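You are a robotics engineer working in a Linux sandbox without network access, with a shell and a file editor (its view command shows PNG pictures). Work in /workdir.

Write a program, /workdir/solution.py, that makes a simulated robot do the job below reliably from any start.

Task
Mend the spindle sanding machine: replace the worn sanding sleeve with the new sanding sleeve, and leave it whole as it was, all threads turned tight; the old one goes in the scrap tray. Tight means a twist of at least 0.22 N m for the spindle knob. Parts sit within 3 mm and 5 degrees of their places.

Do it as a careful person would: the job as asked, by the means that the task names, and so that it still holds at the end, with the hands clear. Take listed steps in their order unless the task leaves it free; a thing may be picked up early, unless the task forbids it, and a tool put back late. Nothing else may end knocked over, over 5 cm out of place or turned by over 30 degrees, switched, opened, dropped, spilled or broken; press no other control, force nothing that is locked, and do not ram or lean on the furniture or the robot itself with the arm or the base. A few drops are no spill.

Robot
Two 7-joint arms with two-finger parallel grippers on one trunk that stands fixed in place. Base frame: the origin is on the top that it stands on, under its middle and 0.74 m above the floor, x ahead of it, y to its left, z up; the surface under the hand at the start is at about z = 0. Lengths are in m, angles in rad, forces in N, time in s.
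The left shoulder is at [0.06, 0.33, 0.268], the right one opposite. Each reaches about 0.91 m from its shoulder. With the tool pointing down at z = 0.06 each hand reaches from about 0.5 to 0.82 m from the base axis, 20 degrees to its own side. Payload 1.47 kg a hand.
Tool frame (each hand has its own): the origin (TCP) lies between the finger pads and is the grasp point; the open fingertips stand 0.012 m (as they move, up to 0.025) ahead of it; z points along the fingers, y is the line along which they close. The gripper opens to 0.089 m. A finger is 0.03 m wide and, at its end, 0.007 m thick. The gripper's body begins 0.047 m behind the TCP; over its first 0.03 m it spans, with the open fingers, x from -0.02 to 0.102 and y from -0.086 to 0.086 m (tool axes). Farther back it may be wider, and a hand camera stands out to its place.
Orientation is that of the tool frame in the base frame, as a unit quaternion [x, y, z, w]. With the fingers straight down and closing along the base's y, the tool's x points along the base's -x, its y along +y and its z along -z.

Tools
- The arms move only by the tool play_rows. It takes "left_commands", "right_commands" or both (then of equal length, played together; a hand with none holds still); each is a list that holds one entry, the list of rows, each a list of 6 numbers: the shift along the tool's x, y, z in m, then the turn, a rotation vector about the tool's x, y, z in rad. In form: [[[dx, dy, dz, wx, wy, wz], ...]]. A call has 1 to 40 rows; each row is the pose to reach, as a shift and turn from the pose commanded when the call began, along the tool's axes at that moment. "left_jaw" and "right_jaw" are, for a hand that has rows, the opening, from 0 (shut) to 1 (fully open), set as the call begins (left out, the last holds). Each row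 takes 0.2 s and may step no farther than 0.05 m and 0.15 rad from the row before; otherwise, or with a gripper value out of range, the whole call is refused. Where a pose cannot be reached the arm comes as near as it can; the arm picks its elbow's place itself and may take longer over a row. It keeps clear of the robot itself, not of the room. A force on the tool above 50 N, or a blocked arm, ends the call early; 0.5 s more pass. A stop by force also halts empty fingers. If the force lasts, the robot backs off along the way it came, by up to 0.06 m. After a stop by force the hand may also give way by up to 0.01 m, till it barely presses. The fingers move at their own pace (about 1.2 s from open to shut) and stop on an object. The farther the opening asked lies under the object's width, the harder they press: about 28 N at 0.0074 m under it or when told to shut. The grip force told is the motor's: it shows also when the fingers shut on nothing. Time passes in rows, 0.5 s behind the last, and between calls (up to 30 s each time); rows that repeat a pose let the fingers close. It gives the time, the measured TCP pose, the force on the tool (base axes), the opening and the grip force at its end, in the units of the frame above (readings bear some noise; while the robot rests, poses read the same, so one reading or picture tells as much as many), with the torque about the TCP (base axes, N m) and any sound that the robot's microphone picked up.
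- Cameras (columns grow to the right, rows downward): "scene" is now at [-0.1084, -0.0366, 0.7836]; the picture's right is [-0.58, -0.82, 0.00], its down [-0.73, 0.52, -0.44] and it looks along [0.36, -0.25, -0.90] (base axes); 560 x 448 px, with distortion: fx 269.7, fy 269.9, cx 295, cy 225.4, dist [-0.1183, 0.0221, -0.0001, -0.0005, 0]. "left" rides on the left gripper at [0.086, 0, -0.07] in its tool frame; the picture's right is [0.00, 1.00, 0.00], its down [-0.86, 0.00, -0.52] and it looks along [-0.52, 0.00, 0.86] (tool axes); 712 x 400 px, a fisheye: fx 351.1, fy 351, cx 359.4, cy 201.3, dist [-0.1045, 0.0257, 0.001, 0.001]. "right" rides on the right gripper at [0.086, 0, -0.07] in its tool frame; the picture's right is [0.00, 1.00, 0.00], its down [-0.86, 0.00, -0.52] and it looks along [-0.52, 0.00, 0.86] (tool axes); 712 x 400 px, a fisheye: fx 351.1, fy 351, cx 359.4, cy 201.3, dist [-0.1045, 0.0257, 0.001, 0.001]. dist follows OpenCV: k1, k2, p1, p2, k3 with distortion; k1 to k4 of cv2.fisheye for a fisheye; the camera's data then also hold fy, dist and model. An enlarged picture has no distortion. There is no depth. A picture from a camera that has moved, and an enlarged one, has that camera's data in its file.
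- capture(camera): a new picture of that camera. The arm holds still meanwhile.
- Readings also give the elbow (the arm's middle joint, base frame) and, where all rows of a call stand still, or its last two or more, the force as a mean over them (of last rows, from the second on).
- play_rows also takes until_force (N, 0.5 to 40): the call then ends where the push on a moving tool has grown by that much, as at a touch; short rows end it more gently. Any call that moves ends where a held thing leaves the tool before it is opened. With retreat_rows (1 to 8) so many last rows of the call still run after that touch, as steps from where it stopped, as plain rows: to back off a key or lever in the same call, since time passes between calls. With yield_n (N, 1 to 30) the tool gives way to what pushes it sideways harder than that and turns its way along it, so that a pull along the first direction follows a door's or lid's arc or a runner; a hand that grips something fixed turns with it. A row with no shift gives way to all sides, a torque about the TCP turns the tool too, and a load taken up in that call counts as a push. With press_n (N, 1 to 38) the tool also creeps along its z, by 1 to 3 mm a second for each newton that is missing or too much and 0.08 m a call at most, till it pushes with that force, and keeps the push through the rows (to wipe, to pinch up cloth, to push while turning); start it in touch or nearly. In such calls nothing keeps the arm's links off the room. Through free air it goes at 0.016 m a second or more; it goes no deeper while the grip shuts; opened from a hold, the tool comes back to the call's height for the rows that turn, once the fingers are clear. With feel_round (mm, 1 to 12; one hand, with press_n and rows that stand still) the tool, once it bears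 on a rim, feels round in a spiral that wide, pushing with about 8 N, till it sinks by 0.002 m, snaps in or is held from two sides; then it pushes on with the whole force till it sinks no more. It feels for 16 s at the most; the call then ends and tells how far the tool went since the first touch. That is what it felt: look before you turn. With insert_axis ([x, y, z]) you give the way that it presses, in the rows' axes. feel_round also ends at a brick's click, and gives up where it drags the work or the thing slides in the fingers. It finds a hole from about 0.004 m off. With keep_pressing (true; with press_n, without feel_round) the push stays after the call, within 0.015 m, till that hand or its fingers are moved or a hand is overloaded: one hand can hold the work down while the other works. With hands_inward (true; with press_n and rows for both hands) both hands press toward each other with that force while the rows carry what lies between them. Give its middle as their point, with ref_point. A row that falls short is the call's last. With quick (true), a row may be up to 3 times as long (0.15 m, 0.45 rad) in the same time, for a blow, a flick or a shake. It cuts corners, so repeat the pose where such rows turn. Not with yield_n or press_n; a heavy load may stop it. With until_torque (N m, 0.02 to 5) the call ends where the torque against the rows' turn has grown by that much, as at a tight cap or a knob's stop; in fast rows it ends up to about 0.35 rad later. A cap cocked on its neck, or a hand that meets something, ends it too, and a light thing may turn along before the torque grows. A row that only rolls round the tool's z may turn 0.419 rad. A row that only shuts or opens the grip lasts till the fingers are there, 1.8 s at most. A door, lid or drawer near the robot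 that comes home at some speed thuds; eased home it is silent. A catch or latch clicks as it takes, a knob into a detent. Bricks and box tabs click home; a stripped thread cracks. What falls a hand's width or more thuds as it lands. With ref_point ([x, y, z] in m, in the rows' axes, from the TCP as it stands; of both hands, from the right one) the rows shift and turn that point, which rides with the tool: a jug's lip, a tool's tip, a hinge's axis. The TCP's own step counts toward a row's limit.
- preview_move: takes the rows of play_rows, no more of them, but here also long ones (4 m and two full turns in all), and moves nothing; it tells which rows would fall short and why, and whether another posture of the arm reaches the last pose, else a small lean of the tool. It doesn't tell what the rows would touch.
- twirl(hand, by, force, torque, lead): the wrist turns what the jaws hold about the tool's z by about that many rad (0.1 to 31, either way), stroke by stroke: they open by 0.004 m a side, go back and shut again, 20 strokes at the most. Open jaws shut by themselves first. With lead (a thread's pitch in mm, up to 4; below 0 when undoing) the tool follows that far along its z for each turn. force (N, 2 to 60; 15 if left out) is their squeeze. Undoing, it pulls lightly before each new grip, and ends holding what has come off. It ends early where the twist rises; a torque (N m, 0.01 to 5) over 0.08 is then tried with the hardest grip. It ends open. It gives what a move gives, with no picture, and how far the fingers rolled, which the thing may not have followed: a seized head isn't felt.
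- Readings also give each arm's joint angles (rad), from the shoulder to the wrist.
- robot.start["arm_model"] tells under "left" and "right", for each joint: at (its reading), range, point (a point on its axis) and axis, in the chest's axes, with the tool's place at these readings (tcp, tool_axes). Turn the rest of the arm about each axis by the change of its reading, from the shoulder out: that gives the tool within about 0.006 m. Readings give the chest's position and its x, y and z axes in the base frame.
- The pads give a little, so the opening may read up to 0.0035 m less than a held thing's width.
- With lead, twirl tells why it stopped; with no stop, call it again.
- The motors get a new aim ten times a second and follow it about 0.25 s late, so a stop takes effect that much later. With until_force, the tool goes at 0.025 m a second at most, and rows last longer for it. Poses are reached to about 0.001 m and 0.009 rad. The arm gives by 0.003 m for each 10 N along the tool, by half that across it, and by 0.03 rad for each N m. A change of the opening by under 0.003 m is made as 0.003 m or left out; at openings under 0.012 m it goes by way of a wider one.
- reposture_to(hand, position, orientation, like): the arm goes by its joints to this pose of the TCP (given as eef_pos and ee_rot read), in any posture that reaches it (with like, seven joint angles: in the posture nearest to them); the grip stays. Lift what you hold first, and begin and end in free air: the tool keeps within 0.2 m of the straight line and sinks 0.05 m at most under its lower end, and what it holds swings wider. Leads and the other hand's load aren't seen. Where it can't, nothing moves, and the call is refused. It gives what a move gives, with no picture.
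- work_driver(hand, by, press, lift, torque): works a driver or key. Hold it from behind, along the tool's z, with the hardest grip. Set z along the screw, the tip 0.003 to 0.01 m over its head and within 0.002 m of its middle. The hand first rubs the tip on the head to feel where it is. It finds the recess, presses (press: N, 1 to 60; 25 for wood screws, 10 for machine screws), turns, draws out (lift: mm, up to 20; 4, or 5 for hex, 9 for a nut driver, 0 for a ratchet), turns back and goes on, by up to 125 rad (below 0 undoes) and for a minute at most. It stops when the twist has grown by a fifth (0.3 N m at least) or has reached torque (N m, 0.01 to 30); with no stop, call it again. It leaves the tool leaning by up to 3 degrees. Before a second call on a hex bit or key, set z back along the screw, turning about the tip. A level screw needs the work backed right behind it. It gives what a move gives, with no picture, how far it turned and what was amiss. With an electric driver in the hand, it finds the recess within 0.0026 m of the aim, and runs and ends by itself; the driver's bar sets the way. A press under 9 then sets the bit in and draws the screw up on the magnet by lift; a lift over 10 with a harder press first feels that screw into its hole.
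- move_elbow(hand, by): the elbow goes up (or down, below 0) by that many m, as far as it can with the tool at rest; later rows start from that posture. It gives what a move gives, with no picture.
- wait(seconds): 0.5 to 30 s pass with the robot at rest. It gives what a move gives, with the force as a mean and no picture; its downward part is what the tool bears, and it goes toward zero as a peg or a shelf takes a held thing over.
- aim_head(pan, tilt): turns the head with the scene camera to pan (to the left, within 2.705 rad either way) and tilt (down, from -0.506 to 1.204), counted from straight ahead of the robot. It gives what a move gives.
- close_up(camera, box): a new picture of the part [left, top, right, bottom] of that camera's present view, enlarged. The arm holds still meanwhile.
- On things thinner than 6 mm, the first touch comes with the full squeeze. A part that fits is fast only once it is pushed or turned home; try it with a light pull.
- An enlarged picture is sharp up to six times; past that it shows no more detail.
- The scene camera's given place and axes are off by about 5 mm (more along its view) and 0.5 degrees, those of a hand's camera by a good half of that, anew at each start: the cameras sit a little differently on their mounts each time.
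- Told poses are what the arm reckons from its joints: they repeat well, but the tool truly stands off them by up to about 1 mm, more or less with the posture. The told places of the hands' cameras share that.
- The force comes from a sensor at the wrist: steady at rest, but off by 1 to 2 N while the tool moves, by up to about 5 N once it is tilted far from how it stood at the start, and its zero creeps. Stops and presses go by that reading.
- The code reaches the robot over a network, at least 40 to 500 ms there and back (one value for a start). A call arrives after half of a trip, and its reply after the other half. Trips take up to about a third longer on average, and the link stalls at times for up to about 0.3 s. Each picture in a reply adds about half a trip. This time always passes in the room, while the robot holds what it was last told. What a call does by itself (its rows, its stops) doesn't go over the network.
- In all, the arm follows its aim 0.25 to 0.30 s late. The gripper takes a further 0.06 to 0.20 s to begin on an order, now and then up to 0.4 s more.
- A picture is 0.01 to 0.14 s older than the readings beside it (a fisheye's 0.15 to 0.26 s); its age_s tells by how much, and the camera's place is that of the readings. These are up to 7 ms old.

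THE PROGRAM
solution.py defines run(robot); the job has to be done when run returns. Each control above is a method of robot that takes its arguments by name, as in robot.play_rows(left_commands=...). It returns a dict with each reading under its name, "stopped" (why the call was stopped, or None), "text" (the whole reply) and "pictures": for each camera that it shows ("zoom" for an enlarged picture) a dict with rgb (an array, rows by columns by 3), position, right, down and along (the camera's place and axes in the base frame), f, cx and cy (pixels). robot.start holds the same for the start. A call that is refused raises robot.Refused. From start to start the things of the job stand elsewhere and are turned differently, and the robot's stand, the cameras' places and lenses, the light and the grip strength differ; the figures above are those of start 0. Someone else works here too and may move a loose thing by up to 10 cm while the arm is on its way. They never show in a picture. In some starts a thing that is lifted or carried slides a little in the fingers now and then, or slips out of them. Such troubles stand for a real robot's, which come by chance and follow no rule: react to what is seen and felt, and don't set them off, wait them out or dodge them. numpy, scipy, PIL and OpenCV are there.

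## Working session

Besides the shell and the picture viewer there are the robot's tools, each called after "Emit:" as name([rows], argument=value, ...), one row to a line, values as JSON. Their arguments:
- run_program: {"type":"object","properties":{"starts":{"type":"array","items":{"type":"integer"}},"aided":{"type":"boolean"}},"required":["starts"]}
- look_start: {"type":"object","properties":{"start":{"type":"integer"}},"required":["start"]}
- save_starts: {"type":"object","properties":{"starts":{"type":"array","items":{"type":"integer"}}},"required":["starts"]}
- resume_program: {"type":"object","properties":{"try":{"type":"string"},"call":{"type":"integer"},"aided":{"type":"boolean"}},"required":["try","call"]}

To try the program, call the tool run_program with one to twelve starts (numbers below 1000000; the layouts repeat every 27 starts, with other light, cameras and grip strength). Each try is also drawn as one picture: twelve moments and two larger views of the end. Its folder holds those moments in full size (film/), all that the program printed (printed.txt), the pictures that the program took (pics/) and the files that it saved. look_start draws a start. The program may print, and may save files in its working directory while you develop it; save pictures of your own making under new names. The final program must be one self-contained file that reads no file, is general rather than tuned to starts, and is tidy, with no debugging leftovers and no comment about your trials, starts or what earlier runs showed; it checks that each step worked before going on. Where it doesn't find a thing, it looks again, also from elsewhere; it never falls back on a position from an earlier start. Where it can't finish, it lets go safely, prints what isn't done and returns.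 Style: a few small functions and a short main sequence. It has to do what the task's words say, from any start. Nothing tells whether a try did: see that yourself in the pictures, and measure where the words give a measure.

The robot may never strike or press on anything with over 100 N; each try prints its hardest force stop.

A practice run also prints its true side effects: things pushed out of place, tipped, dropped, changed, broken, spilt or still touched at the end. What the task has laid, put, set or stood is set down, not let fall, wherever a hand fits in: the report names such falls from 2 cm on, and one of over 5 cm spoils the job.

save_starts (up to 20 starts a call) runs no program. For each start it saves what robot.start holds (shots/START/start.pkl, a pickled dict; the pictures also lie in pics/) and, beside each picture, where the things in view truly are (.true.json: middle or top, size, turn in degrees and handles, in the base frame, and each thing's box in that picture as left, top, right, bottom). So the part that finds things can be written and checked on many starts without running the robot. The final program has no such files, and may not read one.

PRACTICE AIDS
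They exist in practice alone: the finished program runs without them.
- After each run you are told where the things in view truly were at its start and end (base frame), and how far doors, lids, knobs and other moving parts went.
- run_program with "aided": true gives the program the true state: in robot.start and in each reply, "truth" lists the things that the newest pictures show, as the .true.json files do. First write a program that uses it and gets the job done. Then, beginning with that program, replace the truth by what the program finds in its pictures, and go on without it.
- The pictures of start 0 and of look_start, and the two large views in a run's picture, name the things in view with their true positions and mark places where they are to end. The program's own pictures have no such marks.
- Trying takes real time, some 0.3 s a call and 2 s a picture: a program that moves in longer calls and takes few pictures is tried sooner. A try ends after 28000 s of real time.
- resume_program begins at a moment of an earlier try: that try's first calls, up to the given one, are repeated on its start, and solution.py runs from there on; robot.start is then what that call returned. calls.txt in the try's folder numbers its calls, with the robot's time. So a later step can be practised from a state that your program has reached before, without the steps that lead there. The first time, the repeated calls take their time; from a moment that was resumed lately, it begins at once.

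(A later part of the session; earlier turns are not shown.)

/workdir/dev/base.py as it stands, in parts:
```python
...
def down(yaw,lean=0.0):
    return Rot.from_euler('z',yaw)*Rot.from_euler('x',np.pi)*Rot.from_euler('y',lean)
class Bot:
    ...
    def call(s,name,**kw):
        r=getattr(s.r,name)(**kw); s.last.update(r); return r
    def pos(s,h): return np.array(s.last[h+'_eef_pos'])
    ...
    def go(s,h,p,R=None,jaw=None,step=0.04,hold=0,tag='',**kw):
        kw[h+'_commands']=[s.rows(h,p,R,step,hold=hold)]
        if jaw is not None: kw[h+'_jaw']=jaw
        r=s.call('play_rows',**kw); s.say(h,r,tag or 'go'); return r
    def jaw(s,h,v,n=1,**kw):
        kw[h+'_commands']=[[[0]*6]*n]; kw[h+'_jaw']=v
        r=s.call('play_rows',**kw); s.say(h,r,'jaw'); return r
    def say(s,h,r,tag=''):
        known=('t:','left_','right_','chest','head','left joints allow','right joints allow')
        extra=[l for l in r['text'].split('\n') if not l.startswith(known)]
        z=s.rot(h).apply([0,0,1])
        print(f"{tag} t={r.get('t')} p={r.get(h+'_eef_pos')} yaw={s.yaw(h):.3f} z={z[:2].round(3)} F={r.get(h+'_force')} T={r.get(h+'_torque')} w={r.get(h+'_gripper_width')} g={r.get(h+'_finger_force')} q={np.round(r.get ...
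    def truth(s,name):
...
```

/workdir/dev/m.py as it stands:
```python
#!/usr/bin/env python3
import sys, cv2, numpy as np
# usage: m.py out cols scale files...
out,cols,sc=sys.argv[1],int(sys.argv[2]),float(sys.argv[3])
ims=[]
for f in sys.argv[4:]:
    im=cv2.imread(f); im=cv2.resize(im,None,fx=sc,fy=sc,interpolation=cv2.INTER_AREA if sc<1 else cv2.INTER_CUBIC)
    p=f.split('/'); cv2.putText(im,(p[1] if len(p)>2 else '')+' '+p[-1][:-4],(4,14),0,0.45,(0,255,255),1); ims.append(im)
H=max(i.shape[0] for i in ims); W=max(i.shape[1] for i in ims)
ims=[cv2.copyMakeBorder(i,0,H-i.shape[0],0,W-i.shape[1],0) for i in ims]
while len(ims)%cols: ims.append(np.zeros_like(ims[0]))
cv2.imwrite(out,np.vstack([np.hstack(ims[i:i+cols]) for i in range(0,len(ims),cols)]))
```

Emit:
resume_program(try="007_start1", call=63, aided=true)

```text
start 1: the program ran to its end; ended at 206 s after 20 calls; force stops 0; side effects: spindle knob is still touched; picture: runs/008_start1/film.png
truly, at the start (base frame, m): new sanding sleeve middle [0.198, 0.099, 0.038], turned 176.0 degrees; drum washer middle [0.24, -0.195, 0.149], turned -90.0 degrees; spindle knob middle [0.24, -0.195, 0.166], turned -90.0 degrees; worn sanding sleeve middle [0.24, -0.195, 0.106], turned -90.0 degrees; sleeve tray top [0.225, -0.525, 0.004], turned -88.0 degrees; sander leaflet middle [0.498, -0.185, 0.133], turned -89.0 degrees; spindle sanding machine middle [0.241, -0.195, 0.085], turned -90.0 degrees
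truly, at the end (base frame, m): new sanding sleeve middle [0.198, 0.099, 0.038], turned 176.0 degrees; drum washer middle [0.239, -0.196, 0.149], turned -90.0 degrees; spindle knob middle [0.239, -0.196, 0.179], turned 90.0 degrees; worn sanding sleeve middle [0.239, -0.196, 0.106], turned -90.0 degrees; sleeve tray top [0.225, -0.525, 0.004], turned -88.0 degrees; spindle sanding machine middle [0.24, -0.196, 0.085], turned -90.0 degrees; sander leaflet middle [0.498, -0.185, 0.133], turned -89.0 degrees; scrap tray middle [0.225, -0.525, 0.015], turned -88.0 degrees; mallet core block middle [0.348, 0.282, 0.01], turned -96.0 degrees; smooth mallet cheek middle [0.21, 0.277, 0.01], turned -93.0 degrees
0.02] w=0.0364 g=27.8 q=[0.09, -1.03, 0.48, 2.84, 0.42, 1.3, 1.28] stop=None []
turn10 t=173.0 p=[0.2389, -0.1952, 0.1917] yaw=2.090 z=[-0.002  0.001] F=[-0.6, -0.4, 0.1] T=[0.0, 0.03, 0.0] w=0.0364 g=27.9 q=[0.86, -0.93, -0.2, 2.85, -0.17, 1.22, -1.28] stop=None []
pull t=175.2 p=[0.2389, -0.1952, 0.1917] yaw=2.087 z=[-0.002  0.001] F=[3.9, 2.5, -9.5] T=[0.08, -0.05, 0.04] w=0.0364 g=28.0 q=[0.86, -0.93, -0.2, 2.85, -0.17, 1.22, -1.28] stop=None []
go t=177.0 p=[0.2393, -0.196, 0.1931] yaw=2.096 z=[0.002 0.003] F=[0.2, -0.1, -0.3] T=[0.02, 0.03, 0.01] w=0.0484 g=0.1 q=[0.86, -0.94, -0.2, 2.85, -0.17, 1.22, -1.29] stop=None []
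go t=181.0 p=[0.239, -0.1955, 0.191] yaw=-1.044 z=[0.001 0.002] F=[0.0, -0.2, -0.1] T=[0.05, 0.01, 0.02] w=0.0484 g=0.1 q=[0.08, -1.03, 0.49, 2.83, 0.43, 1.31, 1.27] stop=None []
jaw t=182.8 p=[0.2389, -0.1956, 0.1911] yaw=-1.044 z=[0. 0.] F=[-1.0, -0.6, 0.4] T=[0.0, 0.04, 0.03] w=0.0364 g=28.5 q=[0.08, -1.03, 0.49, 2.83, 0.43, 1.31, 1.27] stop=None []
turn11 t=188.1 p=[0.2391, -0.1958, 0.192] yaw=2.093 z=[-0.002  0.001] F=[0.1, -0.2, -0.2] T=[0.0, 0.01, -0.01] w=0.0364 g=28.0 q=[0.87, -0.93, -0.2, 2.84, -0.17, 1.22, -1.29] stop=None []
pull t=190.3 p=[0.239, -0.1959, 0.1921] yaw=2.093 z=[-0.002  0.001] F=[3.8, 2.6, -9.6] T=[0.07, -0.09, 0.02] w=0.0364 g=28.1 q=[0.87, -0.93, -0.2, 2.84, -0.17, 1.22, -1.29] stop=None []
go t=192.1 p=[0.2393, -0.1958, 0.1936] yaw=2.093 z=[0.    0.004] F=[-0.1, -0.1, -0.2] T=[0.02, 0.01, 0.01] w=0.0484 g=0.1 q=[0.87, -0.94, -0.2, 2.84, -0.17, 1.22, -1.29] stop=None []
go t=196.2 p=[0.2395, -0.1951, 0.1918] yaw=-1.043 z=[-0.001 -0.002] F=[0.3, -0.2, -0.4] T=[0.04, 0.05, 0.01] w=0.0484 g=0.0 q=[0.08, -1.02, 0.49, 2.83, 0.43, 1.31, 1.27] stop=None []
jaw t=198.0 p=[0.2391, -0.1955, 0.1914] yaw=-1.043 z=[-0.004 -0.002] F=[-1.9, -1.5, 0.3] T=[-0.03, 0.09, 0.04] w=0.0364 g=27.9 q=[0.08, -1.02, 0.49, 2.83, 0.42, 1.31, 1.27] stop=None []
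turn12 t=203.2 p=[0.2392, -0.1956, 0.192] yaw=2.099 z=[-0.002  0.004] F=[0.1, -0.1, -0.2] T=[0.02, 0.03, 0.01] w=0.0364 g=27.8 q=[0.86, -0.93, -0.19, 2.84, -0.16, 1.22, -1.3] stop=None []
pull t=205.4 p=[0.2391, -0.1957, 0.196] yaw=2.099 z=[-0.002  0.004] F=[0.1, -0.1, -0.6] T=[0.04, 0.02, 0.01] w=0.0364 g=27.3 q=[0.86, -0.93, -0.19, 2.84, -0.16, 1.23, -1.3] stop=None []
    [('nding sleeve', [0.198, 0.099, 0.038], 176.0, 0), ('drum washer', [0.239, -0.196, 0.149], -90.0, 0), ('spindle knob', [0.239, -0.196, 0.179], 90.0, 0), ('nding sleeve', [0.239, -0.196, 0.106], -90.0, 0)]
```

```bash
cd /workdir; cat >> dev/base.py <<'E'
def tr(b):
    print('   ',[(t['name'][:4],t['centre'],t['yaw'],t['tilt']) for t in b.last['truth'] if any(k in t['name'] for k in('knob','washer','sanding sleeve','machine'))])
def look_at(b,cam,P,half):
    pic=b.call('capture',camera=cam)['pictures'][cam]
    d=np.asarray(P)-pic['position']; x,y,z=d@pic['right'],d@pic['down'],d@pic['along']
    if pic['model']=='fisheye':
        r=np.hypot(x,y); th=np.arctan2(r,z); k=pic['dist']; t=th*(1+k[0]*th**2+k[1]*th**4+k[2]*th**6+k[3]*th**8); u,v=x/r*t,y/r*t
    else:
        u,v=x/z,y/z; r2=u*u+v*v; k=pic['dist']; f=1+k[0]*r2+k[1]*r2*r2; u,v=u*f,v*f
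    u,v=pic['cx']+pic['f']*u,pic['cy']+pic['f']*v
    return b.call('close_up',camera=cam,box=[int(u-half),int(v-half*0.6),int(u+half),int(v+half*0.6)])
E
cat > dev/e4.py <<'E'
def run(robot):
    b=Bot(robot); h='right'
    b.call('wait',seconds=0.5)
    S=np.array([0.239,-0.196,0])
    b.go(h,S+[0,0,0.23],step=0.015)
    r=b.call('reposture_to',hand='left',position=[0.24,0.0,0.22],orientation=down(-np.pi/2,-0.0).as_quat().tolist()); b.say('left',r,'rep')
    b.go('left',[0.24,0.02,0.2],down(-np.pi/2+np.pi*0.0,0.0))
    r=b.call('reposture_to',hand='left',position=[0.24,0.0,0.17],orientation=down(np.pi/2,-0.9).as_quat().tolist()); b.say('left',r,'rep')
    look_at(b,'left',S+[0,0,0.18],90)
    look_at(b,'scene',S+[0,0,0.16],50)
    b.go('left',[0.3,0.25,0.35])
    b.go(h,[0.3,0.0,0.23],down(1.0))
    b.go(h,[0.3,0.0,0.04],down(1.0))
    b.go(h,[0.3,0.0,0.02],step=0.002,until_force=3,tag='touch')
    b.jaw(h,0.6,3); b.go(h,[0.3,0.0,0.10]); b.call('capture',camera='right'); tr(b)
    b.go(h,[0.3,0.0,0.23]); b.go(h,S+[0,0,0.22],down(0.6),jaw=0.75); look_at(b,'right',S+[0,0,0.15],120)
    b.go(h,S+[0,0,0.169],down(0.6),step=0.01,hold=1); b.jaw(h,0); b.call('capture',camera='right')
    b.go(h,S+[0,0,0.205],step=0.003,until_force=10,tag='lift'); b.call('capture',camera='right'); tr(b)
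    b.go(h,S+[0,0,0.23])
    b.go(h,[0.32,0.1,0.23],down(1.0))
    b.go(h,[0.32,0.1,0.035],down(1.0))
    b.go(h,[0.32,0.1,0.015],step=0.002,until_force=3,tag='touch')
    b.jaw(h,0.75,3); b.go(h,[0.32,0.1,0.10]); b.call('capture',camera='right'); tr(b)
    b.go(h,[0.32,0.1,0.23]); b.go(h,S+[0,0,0.22],down(0.6),jaw=0.75); look_at(b,'right',S+[0,0,0.15],120)
    b.go(h,S+[0,0,0.145],down(0.6),step=0.01,hold=1); b.jaw(h,0); b.call('capture',camera='right')
    for k in range(3):
        b.go(h,b.pos(h)+[0,0,0.003],step=0.001,hold=2,tag='pull'); 
    b.call('capture',camera='right'); tr(b)
E
cat dev/base.py dev/e4.py > solution.py
```

```text
(no output)
```

Emit:
resume_program(try="008_start1", call=83, aided=true)

```text
start 1: the program ran to its end; ended at 281 s after 43 calls; force stops 0; side effects: sleeve worn is still touched; picture: runs/009_start1/film.png
truly, at the start (base frame, m): new sanding sleeve middle [0.198, 0.099, 0.038], turned 176.0 degrees; drum washer middle [0.24, -0.195, 0.149], turned -90.0 degrees; spindle knob middle [0.24, -0.195, 0.166], turned -90.0 degrees; worn sanding sleeve middle [0.24, -0.195, 0.106], turned -90.0 degrees; sleeve tray top [0.225, -0.525, 0.004], turned -88.0 degrees; sander leaflet middle [0.498, -0.185, 0.133], turned -89.0 degrees; spindle sanding machine middle [0.241, -0.195, 0.085], turned -90.0 degrees
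truly, at the end (base frame, m): new sanding sleeve middle [0.198, 0.099, 0.038], turned 176.0 degrees; drum washer middle [0.32, 0.099, 0.005], turned -67.0 degrees; spindle knob middle [0.3, -0.001, 0.013], turned 27.0 degrees; worn sanding sleeve middle [0.238, -0.196, 0.114], turned -90.0 degrees; sleeve tray top [0.225, -0.525, 0.004], turned -88.0 degrees; spindle sanding machine middle [0.24, -0.196, 0.085], turned -90.0 degrees; sander leaflet middle [0.498, -0.185, 0.133], turned -89.0 degrees; mallet core block middle [0.348, 0.282, 0.01], turned -96.0 degrees; smooth mallet cheek middle [0.21, 0.277, 0.01], turned -93.0 degrees; scrap tray middle [0.225, -0.525, 0.015], turned -88.0 degrees; mallet handle middle [0.355, 0.505, 0.009], turned -89.0 degrees
0.999 z=[0. 0.] F=[0.3, 0.1, 0.4] T=[0.05, 0.06, 0.01] w=0.0475 g=27.5 q=[0.74, 0.45, 0.29, 2.11, -0.22, 0.61, 0.18] stop=stopped in row 7 (right hand): the force on the tool changed by as much as was asked; the commanded pose now lies on the row's line, as far along as the tool got ["stopped in row 7 (right hand): the force on the tool changed by as much as was asked; the commanded pose now lies on the row's line, as far along as the tool got"]
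jaw t=259.7 p=[0.3199, 0.0991, 0.0256] yaw=0.999 z=[0. 0.] F=[0.2, -0.1, 0.2] T=[0.02, 0.05, 0.02] w=0.0668 g=0.0 q=[0.74, 0.45, 0.29, 2.11, -0.22, 0.61, 0.18] stop=None []
go t=261.1 p=[0.3192, 0.1003, 0.0992] yaw=0.999 z=[0. 0.] F=[0.3, -0.3, -0.2] T=[0.04, 0.06, 0.01] w=0.0668 g=0.0 q=[0.7, 0.29, 0.34, 2.09, -0.14, 0.78, 0.13] stop=None []
    [('new ', [0.198, 0.099, 0.038], 176.0, 0), ('drum', [0.32, 0.099, 0.005], -67.0, 0), ('spin', [0.3, -0.001, 0.013], 27.0, 0), ('worn', [0.239, -0.196, 0.106], -90.0, 0), ('spin', [0.24, -0.196, 0.085], -90.0, 0)]
go t=263.7 p=[0.3201, 0.1008, 0.2302] yaw=0.999 z=[0. 0.] F=[0.4, -0.3, -0.4] T=[0.05, 0.09, 0.02] w=0.0668 g=0.1 q=[0.68, 0.12, 0.37, 1.9, -0.05, 1.13, 0.06] stop=None []
go t=266.4 p=[0.2392, -0.1962, 0.221] yaw=0.603 z=[ 0.003 -0.001] F=[0.4, -0.1, -0.1] T=[0.03, 0.07, 0.01] w=0.0668 g=0.1 q=[0.54, -0.93, 0.09, 2.77, 0.07, 1.3, -0.03] stop=None []
go t=270.6 p=[0.2385, -0.1958, 0.1448] yaw=0.595 z=[-0.    -0.006] F=[0.5, -0.2, 0.1] T=[0.03, 0.08, 0.01] w=0.0668 g=0.0 q=[0.55, -0.86, 0.12, 2.96, 0.09, 1.04, -0.02] stop=None []
jaw t=273.0 p=[0.2388, -0.1959, 0.1456] yaw=0.595 z=[-0.009  0.001] F=[1.1, -0.8, 0.2] T=[0.12, 0.13, 0.0] w=0.0424 g=25.5 q=[0.54, -0.85, 0.1, 2.95, 0.1, 1.04, -0.04] stop=None []
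pull t=275.9 p=[0.2387, -0.1963, 0.1472] yaw=0.595 z=[-0.01  -0.001] F=[0.3, -0.9, -2.1] T=[0.11, 0.14, 0.01] w=0.0424 g=25.5 q=[0.54, -0.85, 0.1, 2.95, 0.1, 1.05, -0.04] stop=None []
pull t=278.1 p=[0.2387, -0.1963, 0.1507] yaw=0.595 z=[-0.009  0.001] F=[0.5, -0.4, -2.0] T=[0.12, 0.14, 0.01] w=0.0424 g=26.2 q=[0.54, -0.86, 0.1, 2.94, 0.1, 1.07, -0.04] stop=None []
pull t=280.3 p=[0.2384, -0.1963, 0.1536] yaw=0.595 z=[-0.009  0.001] F=[0.7, -0.4, -2.4] T=[0.12, 0.12, 0.01] w=0.0424 g=25.9 q=[0.54, -0.87, 0.1, 2.94, 0.09, 1.08, -0.04] stop=None []
    [('new ', [0.198, 0.099, 0.038], 176.0, 0), ('drum', [0.32, 0.099, 0.005], -67.0, 0), ('spin', [0.3, -0.001, 0.013], 27.0, 0), ('worn', [0.238, -0.196, 0.114], -90.0, 0), ('spin', [0.24, -0.196, 0.085], -90.0, 0)]
```

```bash
cd /workdir; sed 's/ q=.*stop=/ /' runs/009_start1/printed.txt | grep -v '^go' | cut -c1-190 | head -14;  ls runs/009_start1/pics/*.png | xargs -n1 basename | tr '\n' ' '; tail -2 runs/009_start1/calls.txt; python3 dev/m.py dev/v.png 3 0.7 $(ls runs/009_start1/pics/*.png | grep -v 000_ | grep -v scene | tail -12)
```

```text
rep t=212.6 p=[0.2401, -0.0, 0.2194] yaw=-1.574 z=[0.001 0.001] F=[-0.2, -0.2, 0.2] T=[0.04, -0.02, 0.01] w=0.0888 g=0.1 None []
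rep t=217.1 p=[0.2404, -0.0001, 0.1696] yaw=1.571 z=[ 0.    -0.782] F=[-0.4, -0.5, -0.9] T=[-0.06, -0.04, 0.05] w=0.0888 g=0.1 None []
touch t=229.9 p=[0.2996, -0.0006, 0.0298] yaw=1.002 z=[-0.002 -0.001] F=[0.0, -0.2, 0.5] T=[-0.01, 0.01, 0.02] w=0.0364 g=28.0 stopped in row 8 (right hand): the force on the tool changed by
jaw t=231.9 p=[0.2996, -0.0006, 0.0298] yaw=1.002 z=[-0.002 -0.001] F=[0.1, -0.1, 0.0] T=[0.01, 0.04, 0.02] w=0.0536 g=0.0 None []
    [('new ', [0.198, 0.099, 0.038], 176.0, 0), ('drum', [0.239, -0.196, 0.149], -90.0, 0), ('spin', [0.3, -0.001, 0.013], 27.0, 0), ('worn', [0.239, -0.196, 0.106], -90.0, 0), ('spin', [0.2
jaw t=244.4 p=[0.2391, -0.1966, 0.1697] yaw=0.599 z=[-0.002 -0.001] F=[0.3, -0.1, 0.3] T=[0.02, 0.05, 0.02] w=0.0475 g=27.5 None []
lift t=248.5 p=[0.2388, -0.1958, 0.2042] yaw=0.599 z=[-0.002 -0.001] F=[0.2, -0.1, -0.6] T=[0.03, 0.06, 0.02] w=0.0475 g=28.0 None []
    [('new ', [0.198, 0.099, 0.038], 176.0, 0), ('drum', [0.239, -0.196, 0.183], -90.0, 0), ('spin', [0.3, -0.001, 0.013], 27.0, 0), ('worn', [0.239, -0.196, 0.106], -90.0, 0), ('spin', [0.2
touch t=257.7 p=[0.3199, 0.0991, 0.0257] yaw=0.999 z=[0. 0.] F=[0.3, 0.1, 0.4] T=[0.05, 0.06, 0.01] w=0.0475 g=27.5 stopped in row 7 (right hand): the force on the tool changed by as much as
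jaw t=259.7 p=[0.3199, 0.0991, 0.0256] yaw=0.999 z=[0. 0.] F=[0.2, -0.1, 0.2] T=[0.02, 0.05, 0.02] w=0.0668 g=0.0 None []
    [('new ', [0.198, 0.099, 0.038], 176.0, 0), ('drum', [0.32, 0.099, 0.005], -67.0, 0), ('spin', [0.3, -0.001, 0.013], 27.0, 0), ('worn', [0.239, -0.196, 0.106], -90.0, 0), ('spin', [0.24,
jaw t=273.0 p=[0.2388, -0.1959, 0.1456] yaw=0.595 z=[-0.009  0.001] F=[1.1, -0.8, 0.2] T=[0.12, 0.13, 0.0] w=0.0424 g=25.5 None []
pull t=275.9 p=[0.2387, -0.1963, 0.1472] yaw=0.595 z=[-0.01  -0.001] F=[0.3, -0.9, -2.1] T=[0.11, 0.14, 0.01] w=0.0424 g=25.5 None []
pull t=278.1 p=[0.2387, -0.1963, 0.1507] yaw=0.595 z=[-0.009  0.001] F=[0.5, -0.4, -2.0] T=[0.12, 0.14, 0.01] w=0.0424 g=26.2 None []
111_right.png 118_left.png 119_zoom.png 120_scene.png 121_zoom.png 129_right.png 132_right.png 133_zoom.png 137_right.png 139_right.png 147_right.png 150_right.png 151_zoom.png 155_right.png 159_right.png 125 280.3 s play_rows
126 280.8 s capture
```

View /workdir/dev/v.png

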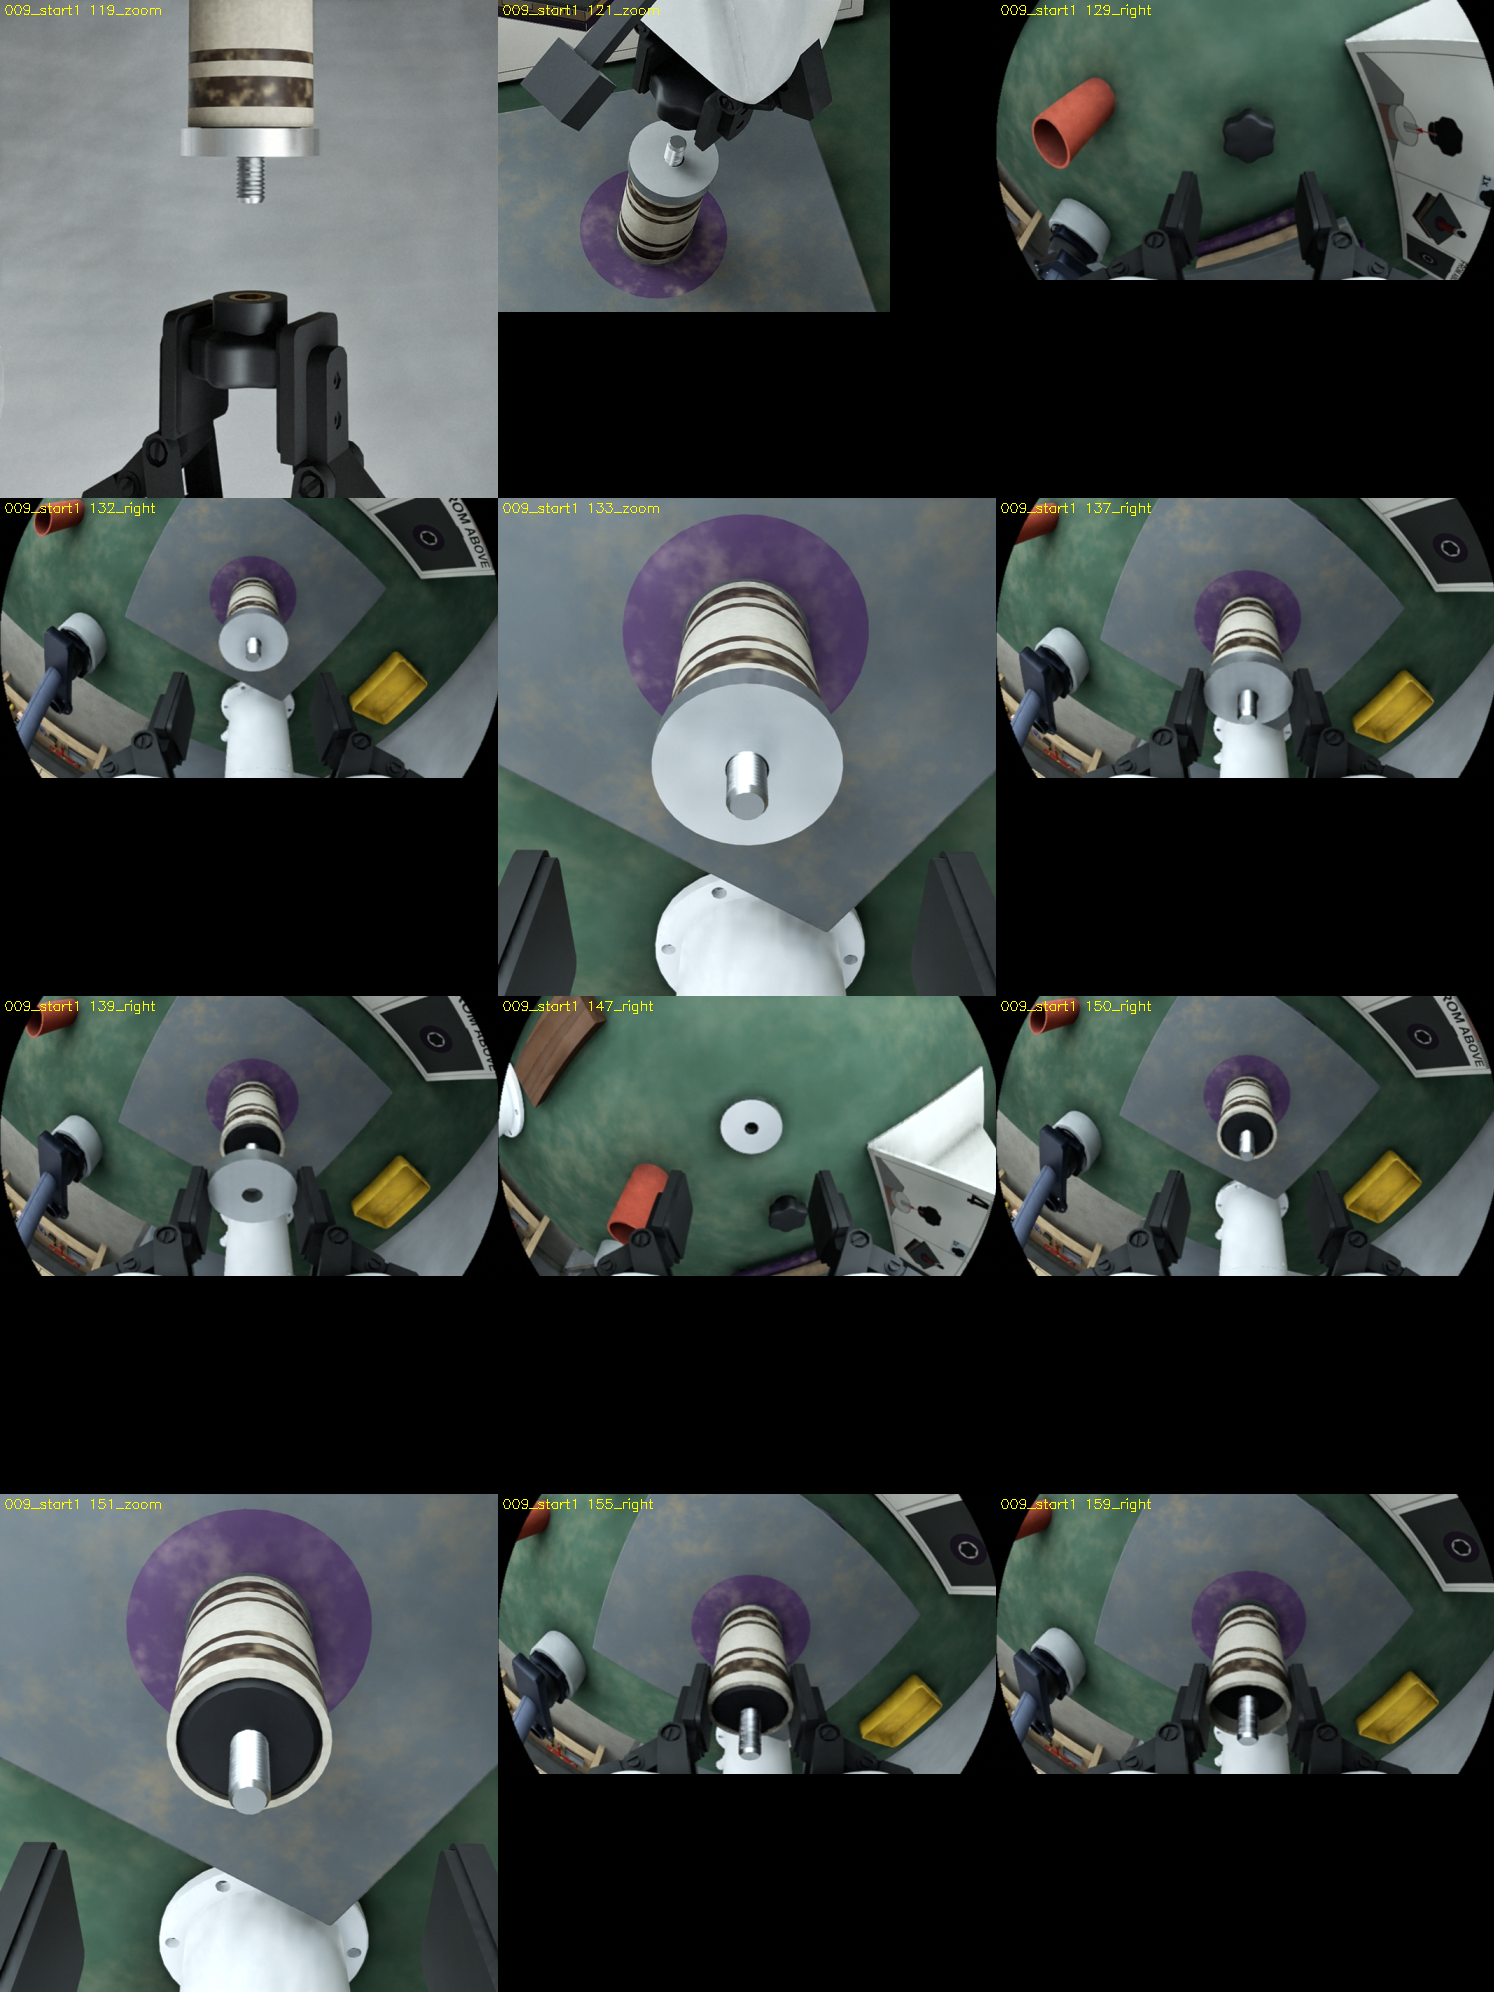

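```bash
cd /workdir; cat > dev/e5.py <<'E'
def run(robot):
    b=Bot(robot); h='right'
    b.call('wait',seconds=0.5)
    S=np.array([0.2385,-0.196,0]); T=np.array([0.225,-0.525,0]); N=np.array([0.198,0.099,0])
    b.go(h,S+[0,0,0.2],step=0.004,tag='pull')
    b.go(h,S+[0,0,0.27],step=0.005,tag='pull'); b.call('capture',camera='right')
    b.go(h,[0.29,-0.37,0.27],down(-0.1))
    b.go(h,T+[0,0,0.27],down(-0.8));  b.call('capture',camera='right')
    b.go(h,T+[0,0,0.095],down(-0.8))
    b.go(h,T+[0,0,0.07],step=0.002,until_force=3,tag='touch')
    b.jaw(h,0.75,3); b.go(h,T+[0,0,0.16]); b.call('capture',camera='right'); b.call('capture',camera='scene'); tr(b)
    b.go(h,T+[0,0,0.24]); b.go(h,[0.29,-0.37,0.24],down(-0.1)); b.go(h,S+[0,0,0.22],down(0.6)); look_at(b,'right',S+[0,0,0.15],120)
    b.go(h,N+[0,0,0.22],down(1.2)); b.go(h,N+[0,0,0.13],down(1.2)); b.call('capture',camera='right')
    b.go(h,N+[0,0,0.075],down(1.2),step=0.015,hold=1); b.jaw(h,0); b.call('capture',camera='right')
    b.go(h,N+[0,0,0.27]); b.go(h,S+[0,0,0.27],down(0.6),hold=1); b.call('capture',camera='right'); tr(b)
    b.go(h,S+[0,0,0.225],down(0.6),step=0.01,hold=1); b.call('capture',camera='right'); tr(b)
    b.go(h,S+[0,0,0.20],down(0.6),step=0.002,until_force=4,tag='enter'); tr(b)
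    b.go(h,S+[0,0,0.135],down(0.6),step=0.003,until_force=10,tag='home'); tr(b)
    b.call('capture',camera='right')
E
cat dev/base.py dev/e5.py > solution.py; sed -i "s/stop={r\['stopped'\]} {extra}/stop={(r['stopped'] or '')[:90]} {[e for e in extra if e!=r['stopped']]}/; s/ q={np.round(r.get(h+'_joint angles'),2).tolist()}//" dev/base.py;  cat dev/base.py dev/e5.py > solution.py
```

```text
(no output)
```

Emit:
resume_program(try="009_start1", call=126, aided=true)

```text
start 1: the program ran to its end; ended at 342 s after 32 calls; force stops 0; side effects: sleeve new is still touched; picture: runs/010_start1/film.png
truly, at the start (base frame, m): new sanding sleeve middle [0.198, 0.099, 0.038], turned 176.0 degrees; drum washer middle [0.24, -0.195, 0.149], turned -90.0 degrees; spindle knob middle [0.24, -0.195, 0.166], turned -90.0 degrees; worn sanding sleeve middle [0.24, -0.195, 0.106], turned -90.0 degrees; sleeve tray top [0.225, -0.525, 0.004], turned -88.0 degrees; sander leaflet middle [0.498, -0.185, 0.133], turned -89.0 degrees; spindle sanding machine middle [0.241, -0.195, 0.085], turned -90.0 degrees
truly, at the end (base frame, m): new sanding sleeve middle [0.238, -0.196, 0.106], turned 142.0 degrees; drum washer middle [0.32, 0.099, 0.005], turned -67.0 degrees; spindle knob middle [0.3, -0.001, 0.013], turned 27.0 degrees; worn sanding sleeve middle [0.225, -0.525, 0.042], turned -170.0 degrees; sleeve tray top [0.225, -0.525, 0.004], turned -88.0 degrees; spindle sanding machine middle [0.24, -0.196, 0.085], turned -90.0 degrees; sander leaflet middle [0.498, -0.185, 0.133], turned -89.0 degrees; mallet core block middle [0.348, 0.282, 0.01], turned -96.0 degrees; smooth mallet cheek middle [0.21, 0.277, 0.01], turned -93.0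 degrees; scrap tray middle [0.225, -0.525, 0.015], turned -88.0 degrees; mallet handle middle [0.355, 0.505, 0.009], turned -89.0 degrees
6 p=[0.2896, -0.3695, 0.2401] yaw=-0.096 z=[-0.002 -0.002] F=[0.1, -0.3, 0.1] T=[0.06, 0.03, 0.02] w=0.0672 g=0.0 stop= []
go t=310.6 p=[0.239, -0.1966, 0.2196] yaw=0.599 z=[ 0.002 -0.001] F=[0.3, -0.3, -0.1] T=[0.06, 0.06, 0.01] w=0.0672 g=0.0 stop= []
go t=315.3 p=[0.1995, 0.0988, 0.2207] yaw=1.201 z=[-0.003  0.005] F=[0.6, -0.2, 0.1] T=[0.05, 0.09, 0.01] w=0.0672 g=0.1 stop= []
go t=316.9 p=[0.1975, 0.0984, 0.1305] yaw=1.198 z=[ 0.002 -0.003] F=[0.6, -0.1, 0.2] T=[0.03, 0.1, 0.01] w=0.0672 g=0.1 stop= []
go t=319.6 p=[0.1982, 0.0991, 0.075] yaw=1.198 z=[ 0.002 -0.003] F=[0.5, -0.2, 0.0] T=[0.04, 0.09, 0.01] w=0.0672 g=0.1 stop= []
jaw t=322.7 p=[0.1985, 0.0991, 0.0754] yaw=1.203 z=[-0.003 -0.002] F=[0.2, -1.4, 2.7] T=[0.05, 0.11, 0.03] w=0.0413 g=25.2 stop= []
go t=325.6 p=[0.1971, 0.0992, 0.2695] yaw=1.201 z=[-0.004 -0.001] F=[0.2, -0.2, 0.0] T=[0.05, 0.03, 0.01] w=0.0413 g=25.4 stop= []
go t=328.4 p=[0.237, -0.1965, 0.2692] yaw=0.601 z=[ 0.007 -0.002] F=[0.4, -0.2, -0.1] T=[0.04, 0.07, 0.01] w=0.0413 g=25.5 stop= []
    [('new ', [0.237, -0.196, 0.232], 142.0, 1), ('drum', [0.32, 0.099, 0.005], -67.0, 0), ('spin', [0.3, -0.001, 0.013], 27.0, 0), ('worn', [0.225, -0.525, 0.042], -170.0, 0), ('spin', [0.24, -0.196, 0.085], -90.0, 0)]
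go t=331.3 p=[0.2389, -0.1957, 0.2255] yaw=0.593 z=[-0.001  0.002] F=[0.4, -0.3, -0.2] T=[0.06, 0.08, 0.02] w=0.0413 g=25.7 stop= []
    [('new ', [0.239, -0.196, 0.188], 141.0, 0), ('drum', [0.32, 0.099, 0.005], -67.0, 0), ('spin', [0.3, -0.001, 0.013], 27.0, 0), ('worn', [0.225, -0.525, 0.042], -170.0, 0), ('spin', [0.24, -0.196, 0.085], -90.0, 0)]
enter t=334.3 p=[0.2391, -0.1957, 0.217] yaw=0.601 z=[-0.003  0.001] F=[0.0, -0.1, -0.5] T=[0.06, 0.07, 0.01] w=0.0413 g=25.4 stop=stopped in row 7 (right hand): the force on the tool changed by as much as was asked; the  []
    [('new ', [0.239, -0.196, 0.179], 142.0, 0), ('drum', [0.32, 0.099, 0.005], -67.0, 0), ('spin', [0.3, -0.001, 0.013], 27.0, 0), ('worn', [0.225, -0.525, 0.042], -170.0, 0), ('spin', [0.24, -0.196, 0.085], -90.0, 0)]
home t=341.0 p=[0.2388, -0.1956, 0.1434] yaw=0.601 z=[-0.003  0.001] F=[-0.3, -0.8, 1.0] T=[0.09, 0.09, 0.01] w=0.0424 g=27.8 stop=stopped in row 28 (right hand): the force on the tool changed by as much as was asked; the []
    [('new ', [0.238, -0.196, 0.106], 142.0, 0), ('drum', [0.32, 0.099, 0.005], -67.0, 0), ('spin', [0.3, -0.001, 0.013], 27.0, 0), ('worn', [0.225, -0.525, 0.042], -170.0, 0), ('spin', [0.24, -0.196, 0.085], -90.0, 0)]
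```

```bash
cd /workdir; tail -1 runs/010_start1/calls.txt; cat > dev/e6.py <<'E'
def run(robot):
    b=Bot(robot); h='right'
    b.call('wait',seconds=0.5)
    S=np.array([0.2385,-0.196,0]); W=np.array([0.32,0.099,0]); K=np.array([0.3,-0.001,0])
    b.jaw(h,0.75,3); b.go(h,S+[0,0,0.22],step=0.02); look_at(b,'right',S+[0,0,0.15],120)
    b.go(h,W+[0,0,0.22],down(1.0)); b.go(h,W+[0,0,0.07],down(1.0)); look_at(b,'right',W,120)
    b.go(h,W+[0,0,0.025],down(1.0),step=0.012,hold=1); b.jaw(h,0)
    b.go(h,W+[0,0,0.21]); b.go(h,S+[0,0,0.21],down(0.6),hold=1); look_at(b,'right',S+[0,0,0.18],120); tr(b)
    b.go(h,S+[0,0,0.20],down(0.6),step=0.01,hold=1)
    b.go(h,S+[0,0,0.16],down(0.6),step=0.002,until_force=5,tag='enter'); tr(b)
    b.jaw(h,0.75,3); b.go(h,S+[0,0,0.22],step=0.02); tr(b)
    b.go(h,K+[0,0,0.22],down(1.0)); b.go(h,K+[0,0,0.08],down(1.0)); look_at(b,'right',K,120)
    b.go(h,K+[0,0,0.030],down(1.0),step=0.012,hold=1); b.jaw(h,0)
    b.go(h,K+[0,0,0.22]); b.go(h,S+[0,0,0.22],down(2.1),hold=1); look_at(b,'right',S+[0,0,0.2],120); tr(b)
    b.go(h,S+[0,0,0.205],down(2.1),step=0.01,hold=1)
    b.go(h,S+[0,0,0.18],down(2.1),step=0.001,until_force=4,tag='enter'); tr(b)
    b.call('capture',camera='right')
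    n=21
    rows=[[0,0,0,0,0,np.pi*i/n*0.999] for i in range(1,n+1)]
    r=b.call('play_rows',right_commands=[rows],press_n=4,until_torque=0.15); b.say(h,r,'turn'); tr(b)
    z0=b.pos(h)[2]
    r=b.go(h,b.pos(h)+[0,0,0.004],step=0.001,hold=2,tag='pull'); tr(b)
E
cat dev/base.py dev/e6.py > solution.py
```

```text
158 341.4 s capture
```

Emit:
resume_program(try="010_start1", call=158, aided=true)

```text
start 1: the program ran to its end; ended at 407 s after 34 calls; force stops 0; side effects: spindle knob is still touched; picture: runs/011_start1/film.png
truly, at the start (base frame, m): new sanding sleeve middle [0.198, 0.099, 0.038], turned 176.0 degrees; drum washer middle [0.24, -0.195, 0.149], turned -90.0 degrees; spindle knob middle [0.24, -0.195, 0.166], turned -90.0 degrees; worn sanding sleeve middle [0.24, -0.195, 0.106], turned -90.0 degrees; sleeve tray top [0.225, -0.525, 0.004], turned -88.0 degrees; sander leaflet middle [0.498, -0.185, 0.133], turned -89.0 degrees; spindle sanding machine middle [0.241, -0.195, 0.085], turned -90.0 degrees
truly, at the end (base frame, m): new sanding sleeve middle [0.238, -0.196, 0.106], turned 142.0 degrees; drum washer middle [0.238, -0.196, 0.149], turned -90.0 degrees; spindle knob middle [0.238, -0.196, 0.174], turned -90.0 degrees; worn sanding sleeve middle [0.225, -0.525, 0.042], turned -170.0 degrees; spindle sanding machine middle [0.24, -0.196, 0.085], turned -90.0 degrees; sander leaflet middle [0.498, -0.185, 0.133], turned -89.0 degrees; mallet core block middle [0.348, 0.282, 0.01], turned -96.0 degrees; smooth mallet cheek middle [0.21, 0.277, 0.01], turned -93.0 degrees; scrap tray middle [0.225, -0.525, 0.015], turned -88.0 degrees; mallet handle middle [0.355, 0.505, 0.009], turned -89.0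 degrees
0.238, -0.196, 0.106], 142.0, 0), ('drum', [0.238, -0.196, 0.149], -90.0, 0), ('spin', [0.3, -0.001, 0.013], 27.0, 0), ('worn', [0.225, -0.525, 0.042], -170.0, 0), ('spin', [0.24, -0.196, 0.085], -90.0, 0)]
go t=378.9 p=[0.2992, 0.0003, 0.2196] yaw=1.003 z=[0.002 0.001] F=[0.3, -0.2, 0.1] T=[0.05, 0.07, 0.02] w=0.0668 g=0.1 stop= []
go t=380.7 p=[0.3, -0.0019, 0.0801] yaw=1.003 z=[0.002 0.001] F=[0.5, -0.2, -0.1] T=[0.04, 0.08, 0.01] w=0.0668 g=0.0 stop= []
go t=384.3 p=[0.3001, -0.0012, 0.0306] yaw=0.999 z=[0. 0.] F=[0.4, -0.2, 0.1] T=[0.04, 0.08, 0.02] w=0.0668 g=0.1 stop= []
jaw t=386.1 p=[0.3001, -0.0012, 0.0304] yaw=0.993 z=[0. 0.] F=[0.4, -0.1, 0.0] T=[0.01, 0.08, 0.02] w=0.0364 g=28.5 stop= []
go t=388.2 p=[0.3002, -0.0008, 0.2196] yaw=0.993 z=[ 0.001 -0.002] F=[0.2, -0.1, -0.7] T=[0.03, 0.05, 0.02] w=0.0364 g=27.9 stop= []
go t=391.0 p=[0.2393, -0.1956, 0.2199] yaw=2.103 z=[-0.    -0.004] F=[0.4, -0.1, -0.5] T=[0.02, 0.07, 0.02] w=0.0364 g=28.0 stop= []
    [('new ', [0.238, -0.196, 0.106], 142.0, 0), ('drum', [0.238, -0.196, 0.149], -90.0, 0), ('spin', [0.239, -0.196, 0.202], 90.0, 0), ('worn', [0.225, -0.525, 0.042], -170.0, 0), ('spin', [0.24, -0.196, 0.085], -90.0, 0)]
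go t=394.0 p=[0.2389, -0.1969, 0.2053] yaw=2.103 z=[0.    0.004] F=[0.4, -0.3, -0.8] T=[0.05, 0.07, 0.01] w=0.0364 g=28.0 stop= []
enter t=398.0 p=[0.2383, -0.1963, 0.1923] yaw=2.103 z=[0.001 0.002] F=[-0.2, -1.2, 0.7] T=[-0.01, 0.07, 0.02] w=0.0364 g=27.8 stop=stopped in row 15 (right hand): the force on the tool changed by as much as was asked; the []
    [('new ', [0.238, -0.196, 0.106], 142.0, 0), ('drum', [0.238, -0.196, 0.149], -90.0, 0), ('spin', [0.238, -0.196, 0.175], 91.0, 0), ('worn', [0.225, -0.525, 0.042], -170.0, 0), ('spin', [0.24, -0.196, 0.085], -90.0, 0)]
turn t=403.9 p=[0.238, -0.1957, 0.1918] yaw=-1.044 z=[-0.002  0.001] F=[-0.8, -0.6, 2.7] T=[0.05, 0.08, 0.04] w=0.0364 g=27.9 stop= []
    [('new ', [0.238, -0.196, 0.106], 142.0, 0), ('drum', [0.238, -0.196, 0.149], -90.0, 0), ('spin', [0.238, -0.196, 0.174], -90.0, 0), ('worn', [0.225, -0.525, 0.042], -170.0, 0), ('spin', [0.24, -0.196, 0.085], -90.0, 0)]
pull t=406.3 p=[0.238, -0.1958, 0.1918] yaw=-1.043 z=[-0.002  0.001] F=[1.3, 1.0, -6.2] T=[0.07, 0.02, -0.03] w=0.0364 g=28.1 stop= []
    [('new ', [0.238, -0.196, 0.106], 142.0, 0), ('drum', [0.238, -0.196, 0.149], -90.0, 0), ('spin', [0.238, -0.196, 0.174], -90.0, 0), ('worn', [0.225, -0.525, 0.042], -170.0, 0), ('spin', [0.24, -0.196, 0.085], -90.0, 0)]
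```

```bash
cd /workdir; grep -E "enter|jaw" runs/011_start1/printed.txt | cut -c1-150; tail -1 runs/011_start1/calls.txt; cat > dev/e7.py <<'E'
def run(robot):
    b=Bot(robot); h='right'
    b.call('wait',seconds=0.5)
    S=np.array([0.238,-0.196,0]); z=0.1918
    b.go(h,b.pos(h)-[0,0,0.002],jaw=0.55,hold=3)
    for k in range(1,16):
        rows=[[0,0,0,0,0,-np.pi*i/8] for i in range(1,9)]
        r=b.call('play_rows',right_commands=[rows])
        b.go(h,S+[0,0,z],down(2.1),hold=1)
        b.jaw(h,0.0)
        n=21
        rows=[[0,0,0.00075*i/n,0,0,np.pi*i/n*0.999] for i in range(1,n+1)]
        r=b.call('play_rows',right_commands=[rows],until_torque=0.15); b.say(h,r,f'turn{k}')
        z-=0.00075
        if r['stopped']: break
        b.call('play_rows',right_commands=[[[0]*6]],right_jaw=0.55)
    print(r['text']); tr(b)
    r=b.call('wait',seconds=0.5); b.say(h,r,'w')
    for k in range(10):
        rows=[[0,0,0,0,0,0.01*i] for i in (1,2,3,3,3)]
        r=b.call('play_rows',right_commands=[rows]); b.say(h,r,f'fine{k}'); tr(b)
E
cat dev/base.py dev/e7.py > solution.py
```

```text
jaw t=345.4 p=[0.2387, -0.1957, 0.1434] yaw=0.603 z=[-0.003  0.001] F=[0.4, -0.3, -0.1] T=[0.05, 0.08, 0.0] w=0.0665 g=0.1 stop= []
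jaw t=360.5 p=[0.321, 0.1004, 0.0252] yaw=1.003 z=[ 0.003 -0.005] F=[0.2, -1.0, 2.5] T=[0.05, 0.07, 0.01] w=0.0475 g=27.4 stop= []
enter t=372.9 p=[0.2389, -0.1956, 0.1692] yaw=0.599 z=[ 0.005 -0.003] F=[0.2, -0.4, 0.5] T=[0.05, 0.06, 0.02] w=0.0475 g=27.9 stop=stopped in row 19 (
jaw t=374.9 p=[0.239, -0.1956, 0.1692] yaw=0.599 z=[-0.004 -0.001] F=[0.4, -0.2, 0.0] T=[0.03, 0.07, 0.02] w=0.0668 g=0.0 stop= []
jaw t=386.1 p=[0.3001, -0.0012, 0.0304] yaw=0.993 z=[0. 0.] F=[0.4, -0.1, 0.0] T=[0.01, 0.08, 0.02] w=0.0364 g=28.5 stop= []
enter t=398.0 p=[0.2383, -0.1963, 0.1923] yaw=2.103 z=[0.001 0.002] F=[-0.2, -1.2, 0.7] T=[-0.01, 0.07, 0.02] w=0.0364 g=27.8 stop=stopped in row 15 (
192 406.3 s play_rows
```

Emit:
resume_program(try="011_start1", call=192, aided=true)

```text
start 1: the program ran to its end; ended at 584 s after 72 calls; force stops 0; side effects: spindle knob is still touched; picture: runs/012_start1/film.png
truly, at the start (base frame, m): new sanding sleeve middle [0.198, 0.099, 0.038], turned 176.0 degrees; drum washer middle [0.24, -0.195, 0.149], turned -90.0 degrees; spindle knob middle [0.24, -0.195, 0.166], turned -90.0 degrees; worn sanding sleeve middle [0.24, -0.195, 0.106], turned -90.0 degrees; sleeve tray top [0.225, -0.525, 0.004], turned -88.0 degrees; sander leaflet middle [0.498, -0.185, 0.133], turned -89.0 degrees; spindle sanding machine middle [0.241, -0.195, 0.085], turned -90.0 degrees
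truly, at the end (base frame, m): new sanding sleeve middle [0.238, -0.196, 0.106], turned 142.0 degrees; drum washer middle [0.238, -0.196, 0.148], turned -90.0 degrees; spindle knob middle [0.238, -0.196, 0.166], turned 70.0 degrees; worn sanding sleeve middle [0.225, -0.525, 0.042], turned -170.0 degrees; sleeve tray top [0.225, -0.525, 0.004], turned -88.0 degrees; spindle sanding machine middle [0.239, -0.196, 0.085], turned -90.0 degrees; sander leaflet middle [0.498, -0.185, 0.133], turned -89.0 degrees; mallet core block middle [0.348, 0.282, 0.01], turned -96.0 degrees; smooth mallet cheek middle [0.21, 0.277, 0.01], turned -93.0 degrees; scrap tray middle [0.225, -0.525, 0.015], turned -88.0 degrees; mallet handle middle [0.355, 0.505, 0.009], turned -89.0 degrees
52, 0.1841] yaw=1.895 z=[-0.001 -0.002] F=[-2.3, -2.0, 1.2] T=[0.34, -0.06, 0.15] w=0.0364 g=28.3 stop= []
    [('new ', [0.238, -0.196, 0.106], 142.0, 0), ('drum', [0.238, -0.196, 0.149], -90.0, 0), ('spin', [0.238, -0.196, 0.166], 79.0, 0), ('worn', [0.225, -0.525, 0.042], -170.0, 0), ('spin', [0.239, -0.196, 0.085], -90.0, 0)]
fine4 t=573.2 p=[0.2378, -0.1954, 0.1838] yaw=1.865 z=[ 0.001 -0.006] F=[4.5, 2.2, -0.4] T=[-0.21, 0.24, 0.12] w=0.0364 g=27.6 stop= []
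    [('new ', [0.238, -0.196, 0.106], 142.0, 0), ('drum', [0.238, -0.196, 0.149], -90.0, 0), ('spin', [0.238, -0.196, 0.166], 77.0, 0), ('worn', [0.225, -0.525, 0.042], -170.0, 0), ('spin', [0.239, -0.196, 0.085], -90.0, 0)]
fine5 t=575.2 p=[0.2377, -0.1954, 0.1838] yaw=1.837 z=[ 0.004 -0.005] F=[2.0, 1.6, -0.3] T=[-0.24, -0.11, 0.3] w=0.0364 g=28.1 stop= []
    [('new ', [0.238, -0.196, 0.106], 142.0, 0), ('drum', [0.238, -0.196, 0.149], -90.0, 0), ('spin', [0.238, -0.196, 0.166], 76.0, 0), ('worn', [0.225, -0.525, 0.042], -170.0, 0), ('spin', [0.239, -0.196, 0.085], -90.0, 0)]
fine6 t=577.2 p=[0.2378, -0.1954, 0.1839] yaw=1.809 z=[ 0.003 -0.002] F=[-1.6, -0.8, -0.3] T=[0.14, -0.33, 0.52] w=0.0364 g=27.8 stop= []
    [('new ', [0.238, -0.196, 0.106], 142.0, 0), ('drum', [0.238, -0.196, 0.148], -90.0, 0), ('spin', [0.238, -0.196, 0.166], 74.0, 0), ('worn', [0.225, -0.525, 0.042], -170.0, 0), ('spin', [0.239, -0.196, 0.085], -90.0, 0)]
fine7 t=580.1 p=[0.2378, -0.1954, 0.1839] yaw=1.776 z=[ 0.001 -0.006] F=[-1.7, -1.7, -0.1] T=[0.28, -0.18, 0.47] w=0.0367 g=27.8 stop= []
    [('new ', [0.238, -0.196, 0.106], 142.0, 0), ('drum', [0.238, -0.196, 0.148], -90.0, 0), ('spin', [0.238, -0.196, 0.166], 73.0, 0), ('worn', [0.225, -0.525, 0.042], -170.0, 0), ('spin', [0.239, -0.196, 0.085], -90.0, 0)]
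fine8 t=582.0 p=[0.2377, -0.1954, 0.1839] yaw=1.755 z=[ 0.002 -0.004] F=[1.0, 0.2, -1.1] T=[-0.1, -0.03, 0.07] w=0.0367 g=28.0 stop= []
    [('new ', [0.238, -0.196, 0.106], 142.0, 0), ('drum', [0.238, -0.196, 0.148], -90.0, 0), ('spin', [0.238, -0.196, 0.166], 71.0, 0), ('worn', [0.225, -0.525, 0.042], -170.0, 0), ('spin', [0.239, -0.196, 0.085], -90.0, 0)]
fine9 t=584.0 p=[0.2377, -0.1955, 0.1839] yaw=1.724 z=[ 0.003 -0.003] F=[1.2, -1.1, -0.3] T=[0.4, 0.36, 0.3] w=0.0367 g=28.0 stop= []
    [('new ', [0.238, -0.196, 0.106], 142.0, 0), ('drum', [0.238, -0.196, 0.148], -90.0, 0), ('spin', [0.238, -0.196, 0.166], 70.0, 0), ('worn', [0.225, -0.525, 0.042], -170.0, 0), ('spin', [0.239, -0.196, 0.085], -90.0, 0)]
```

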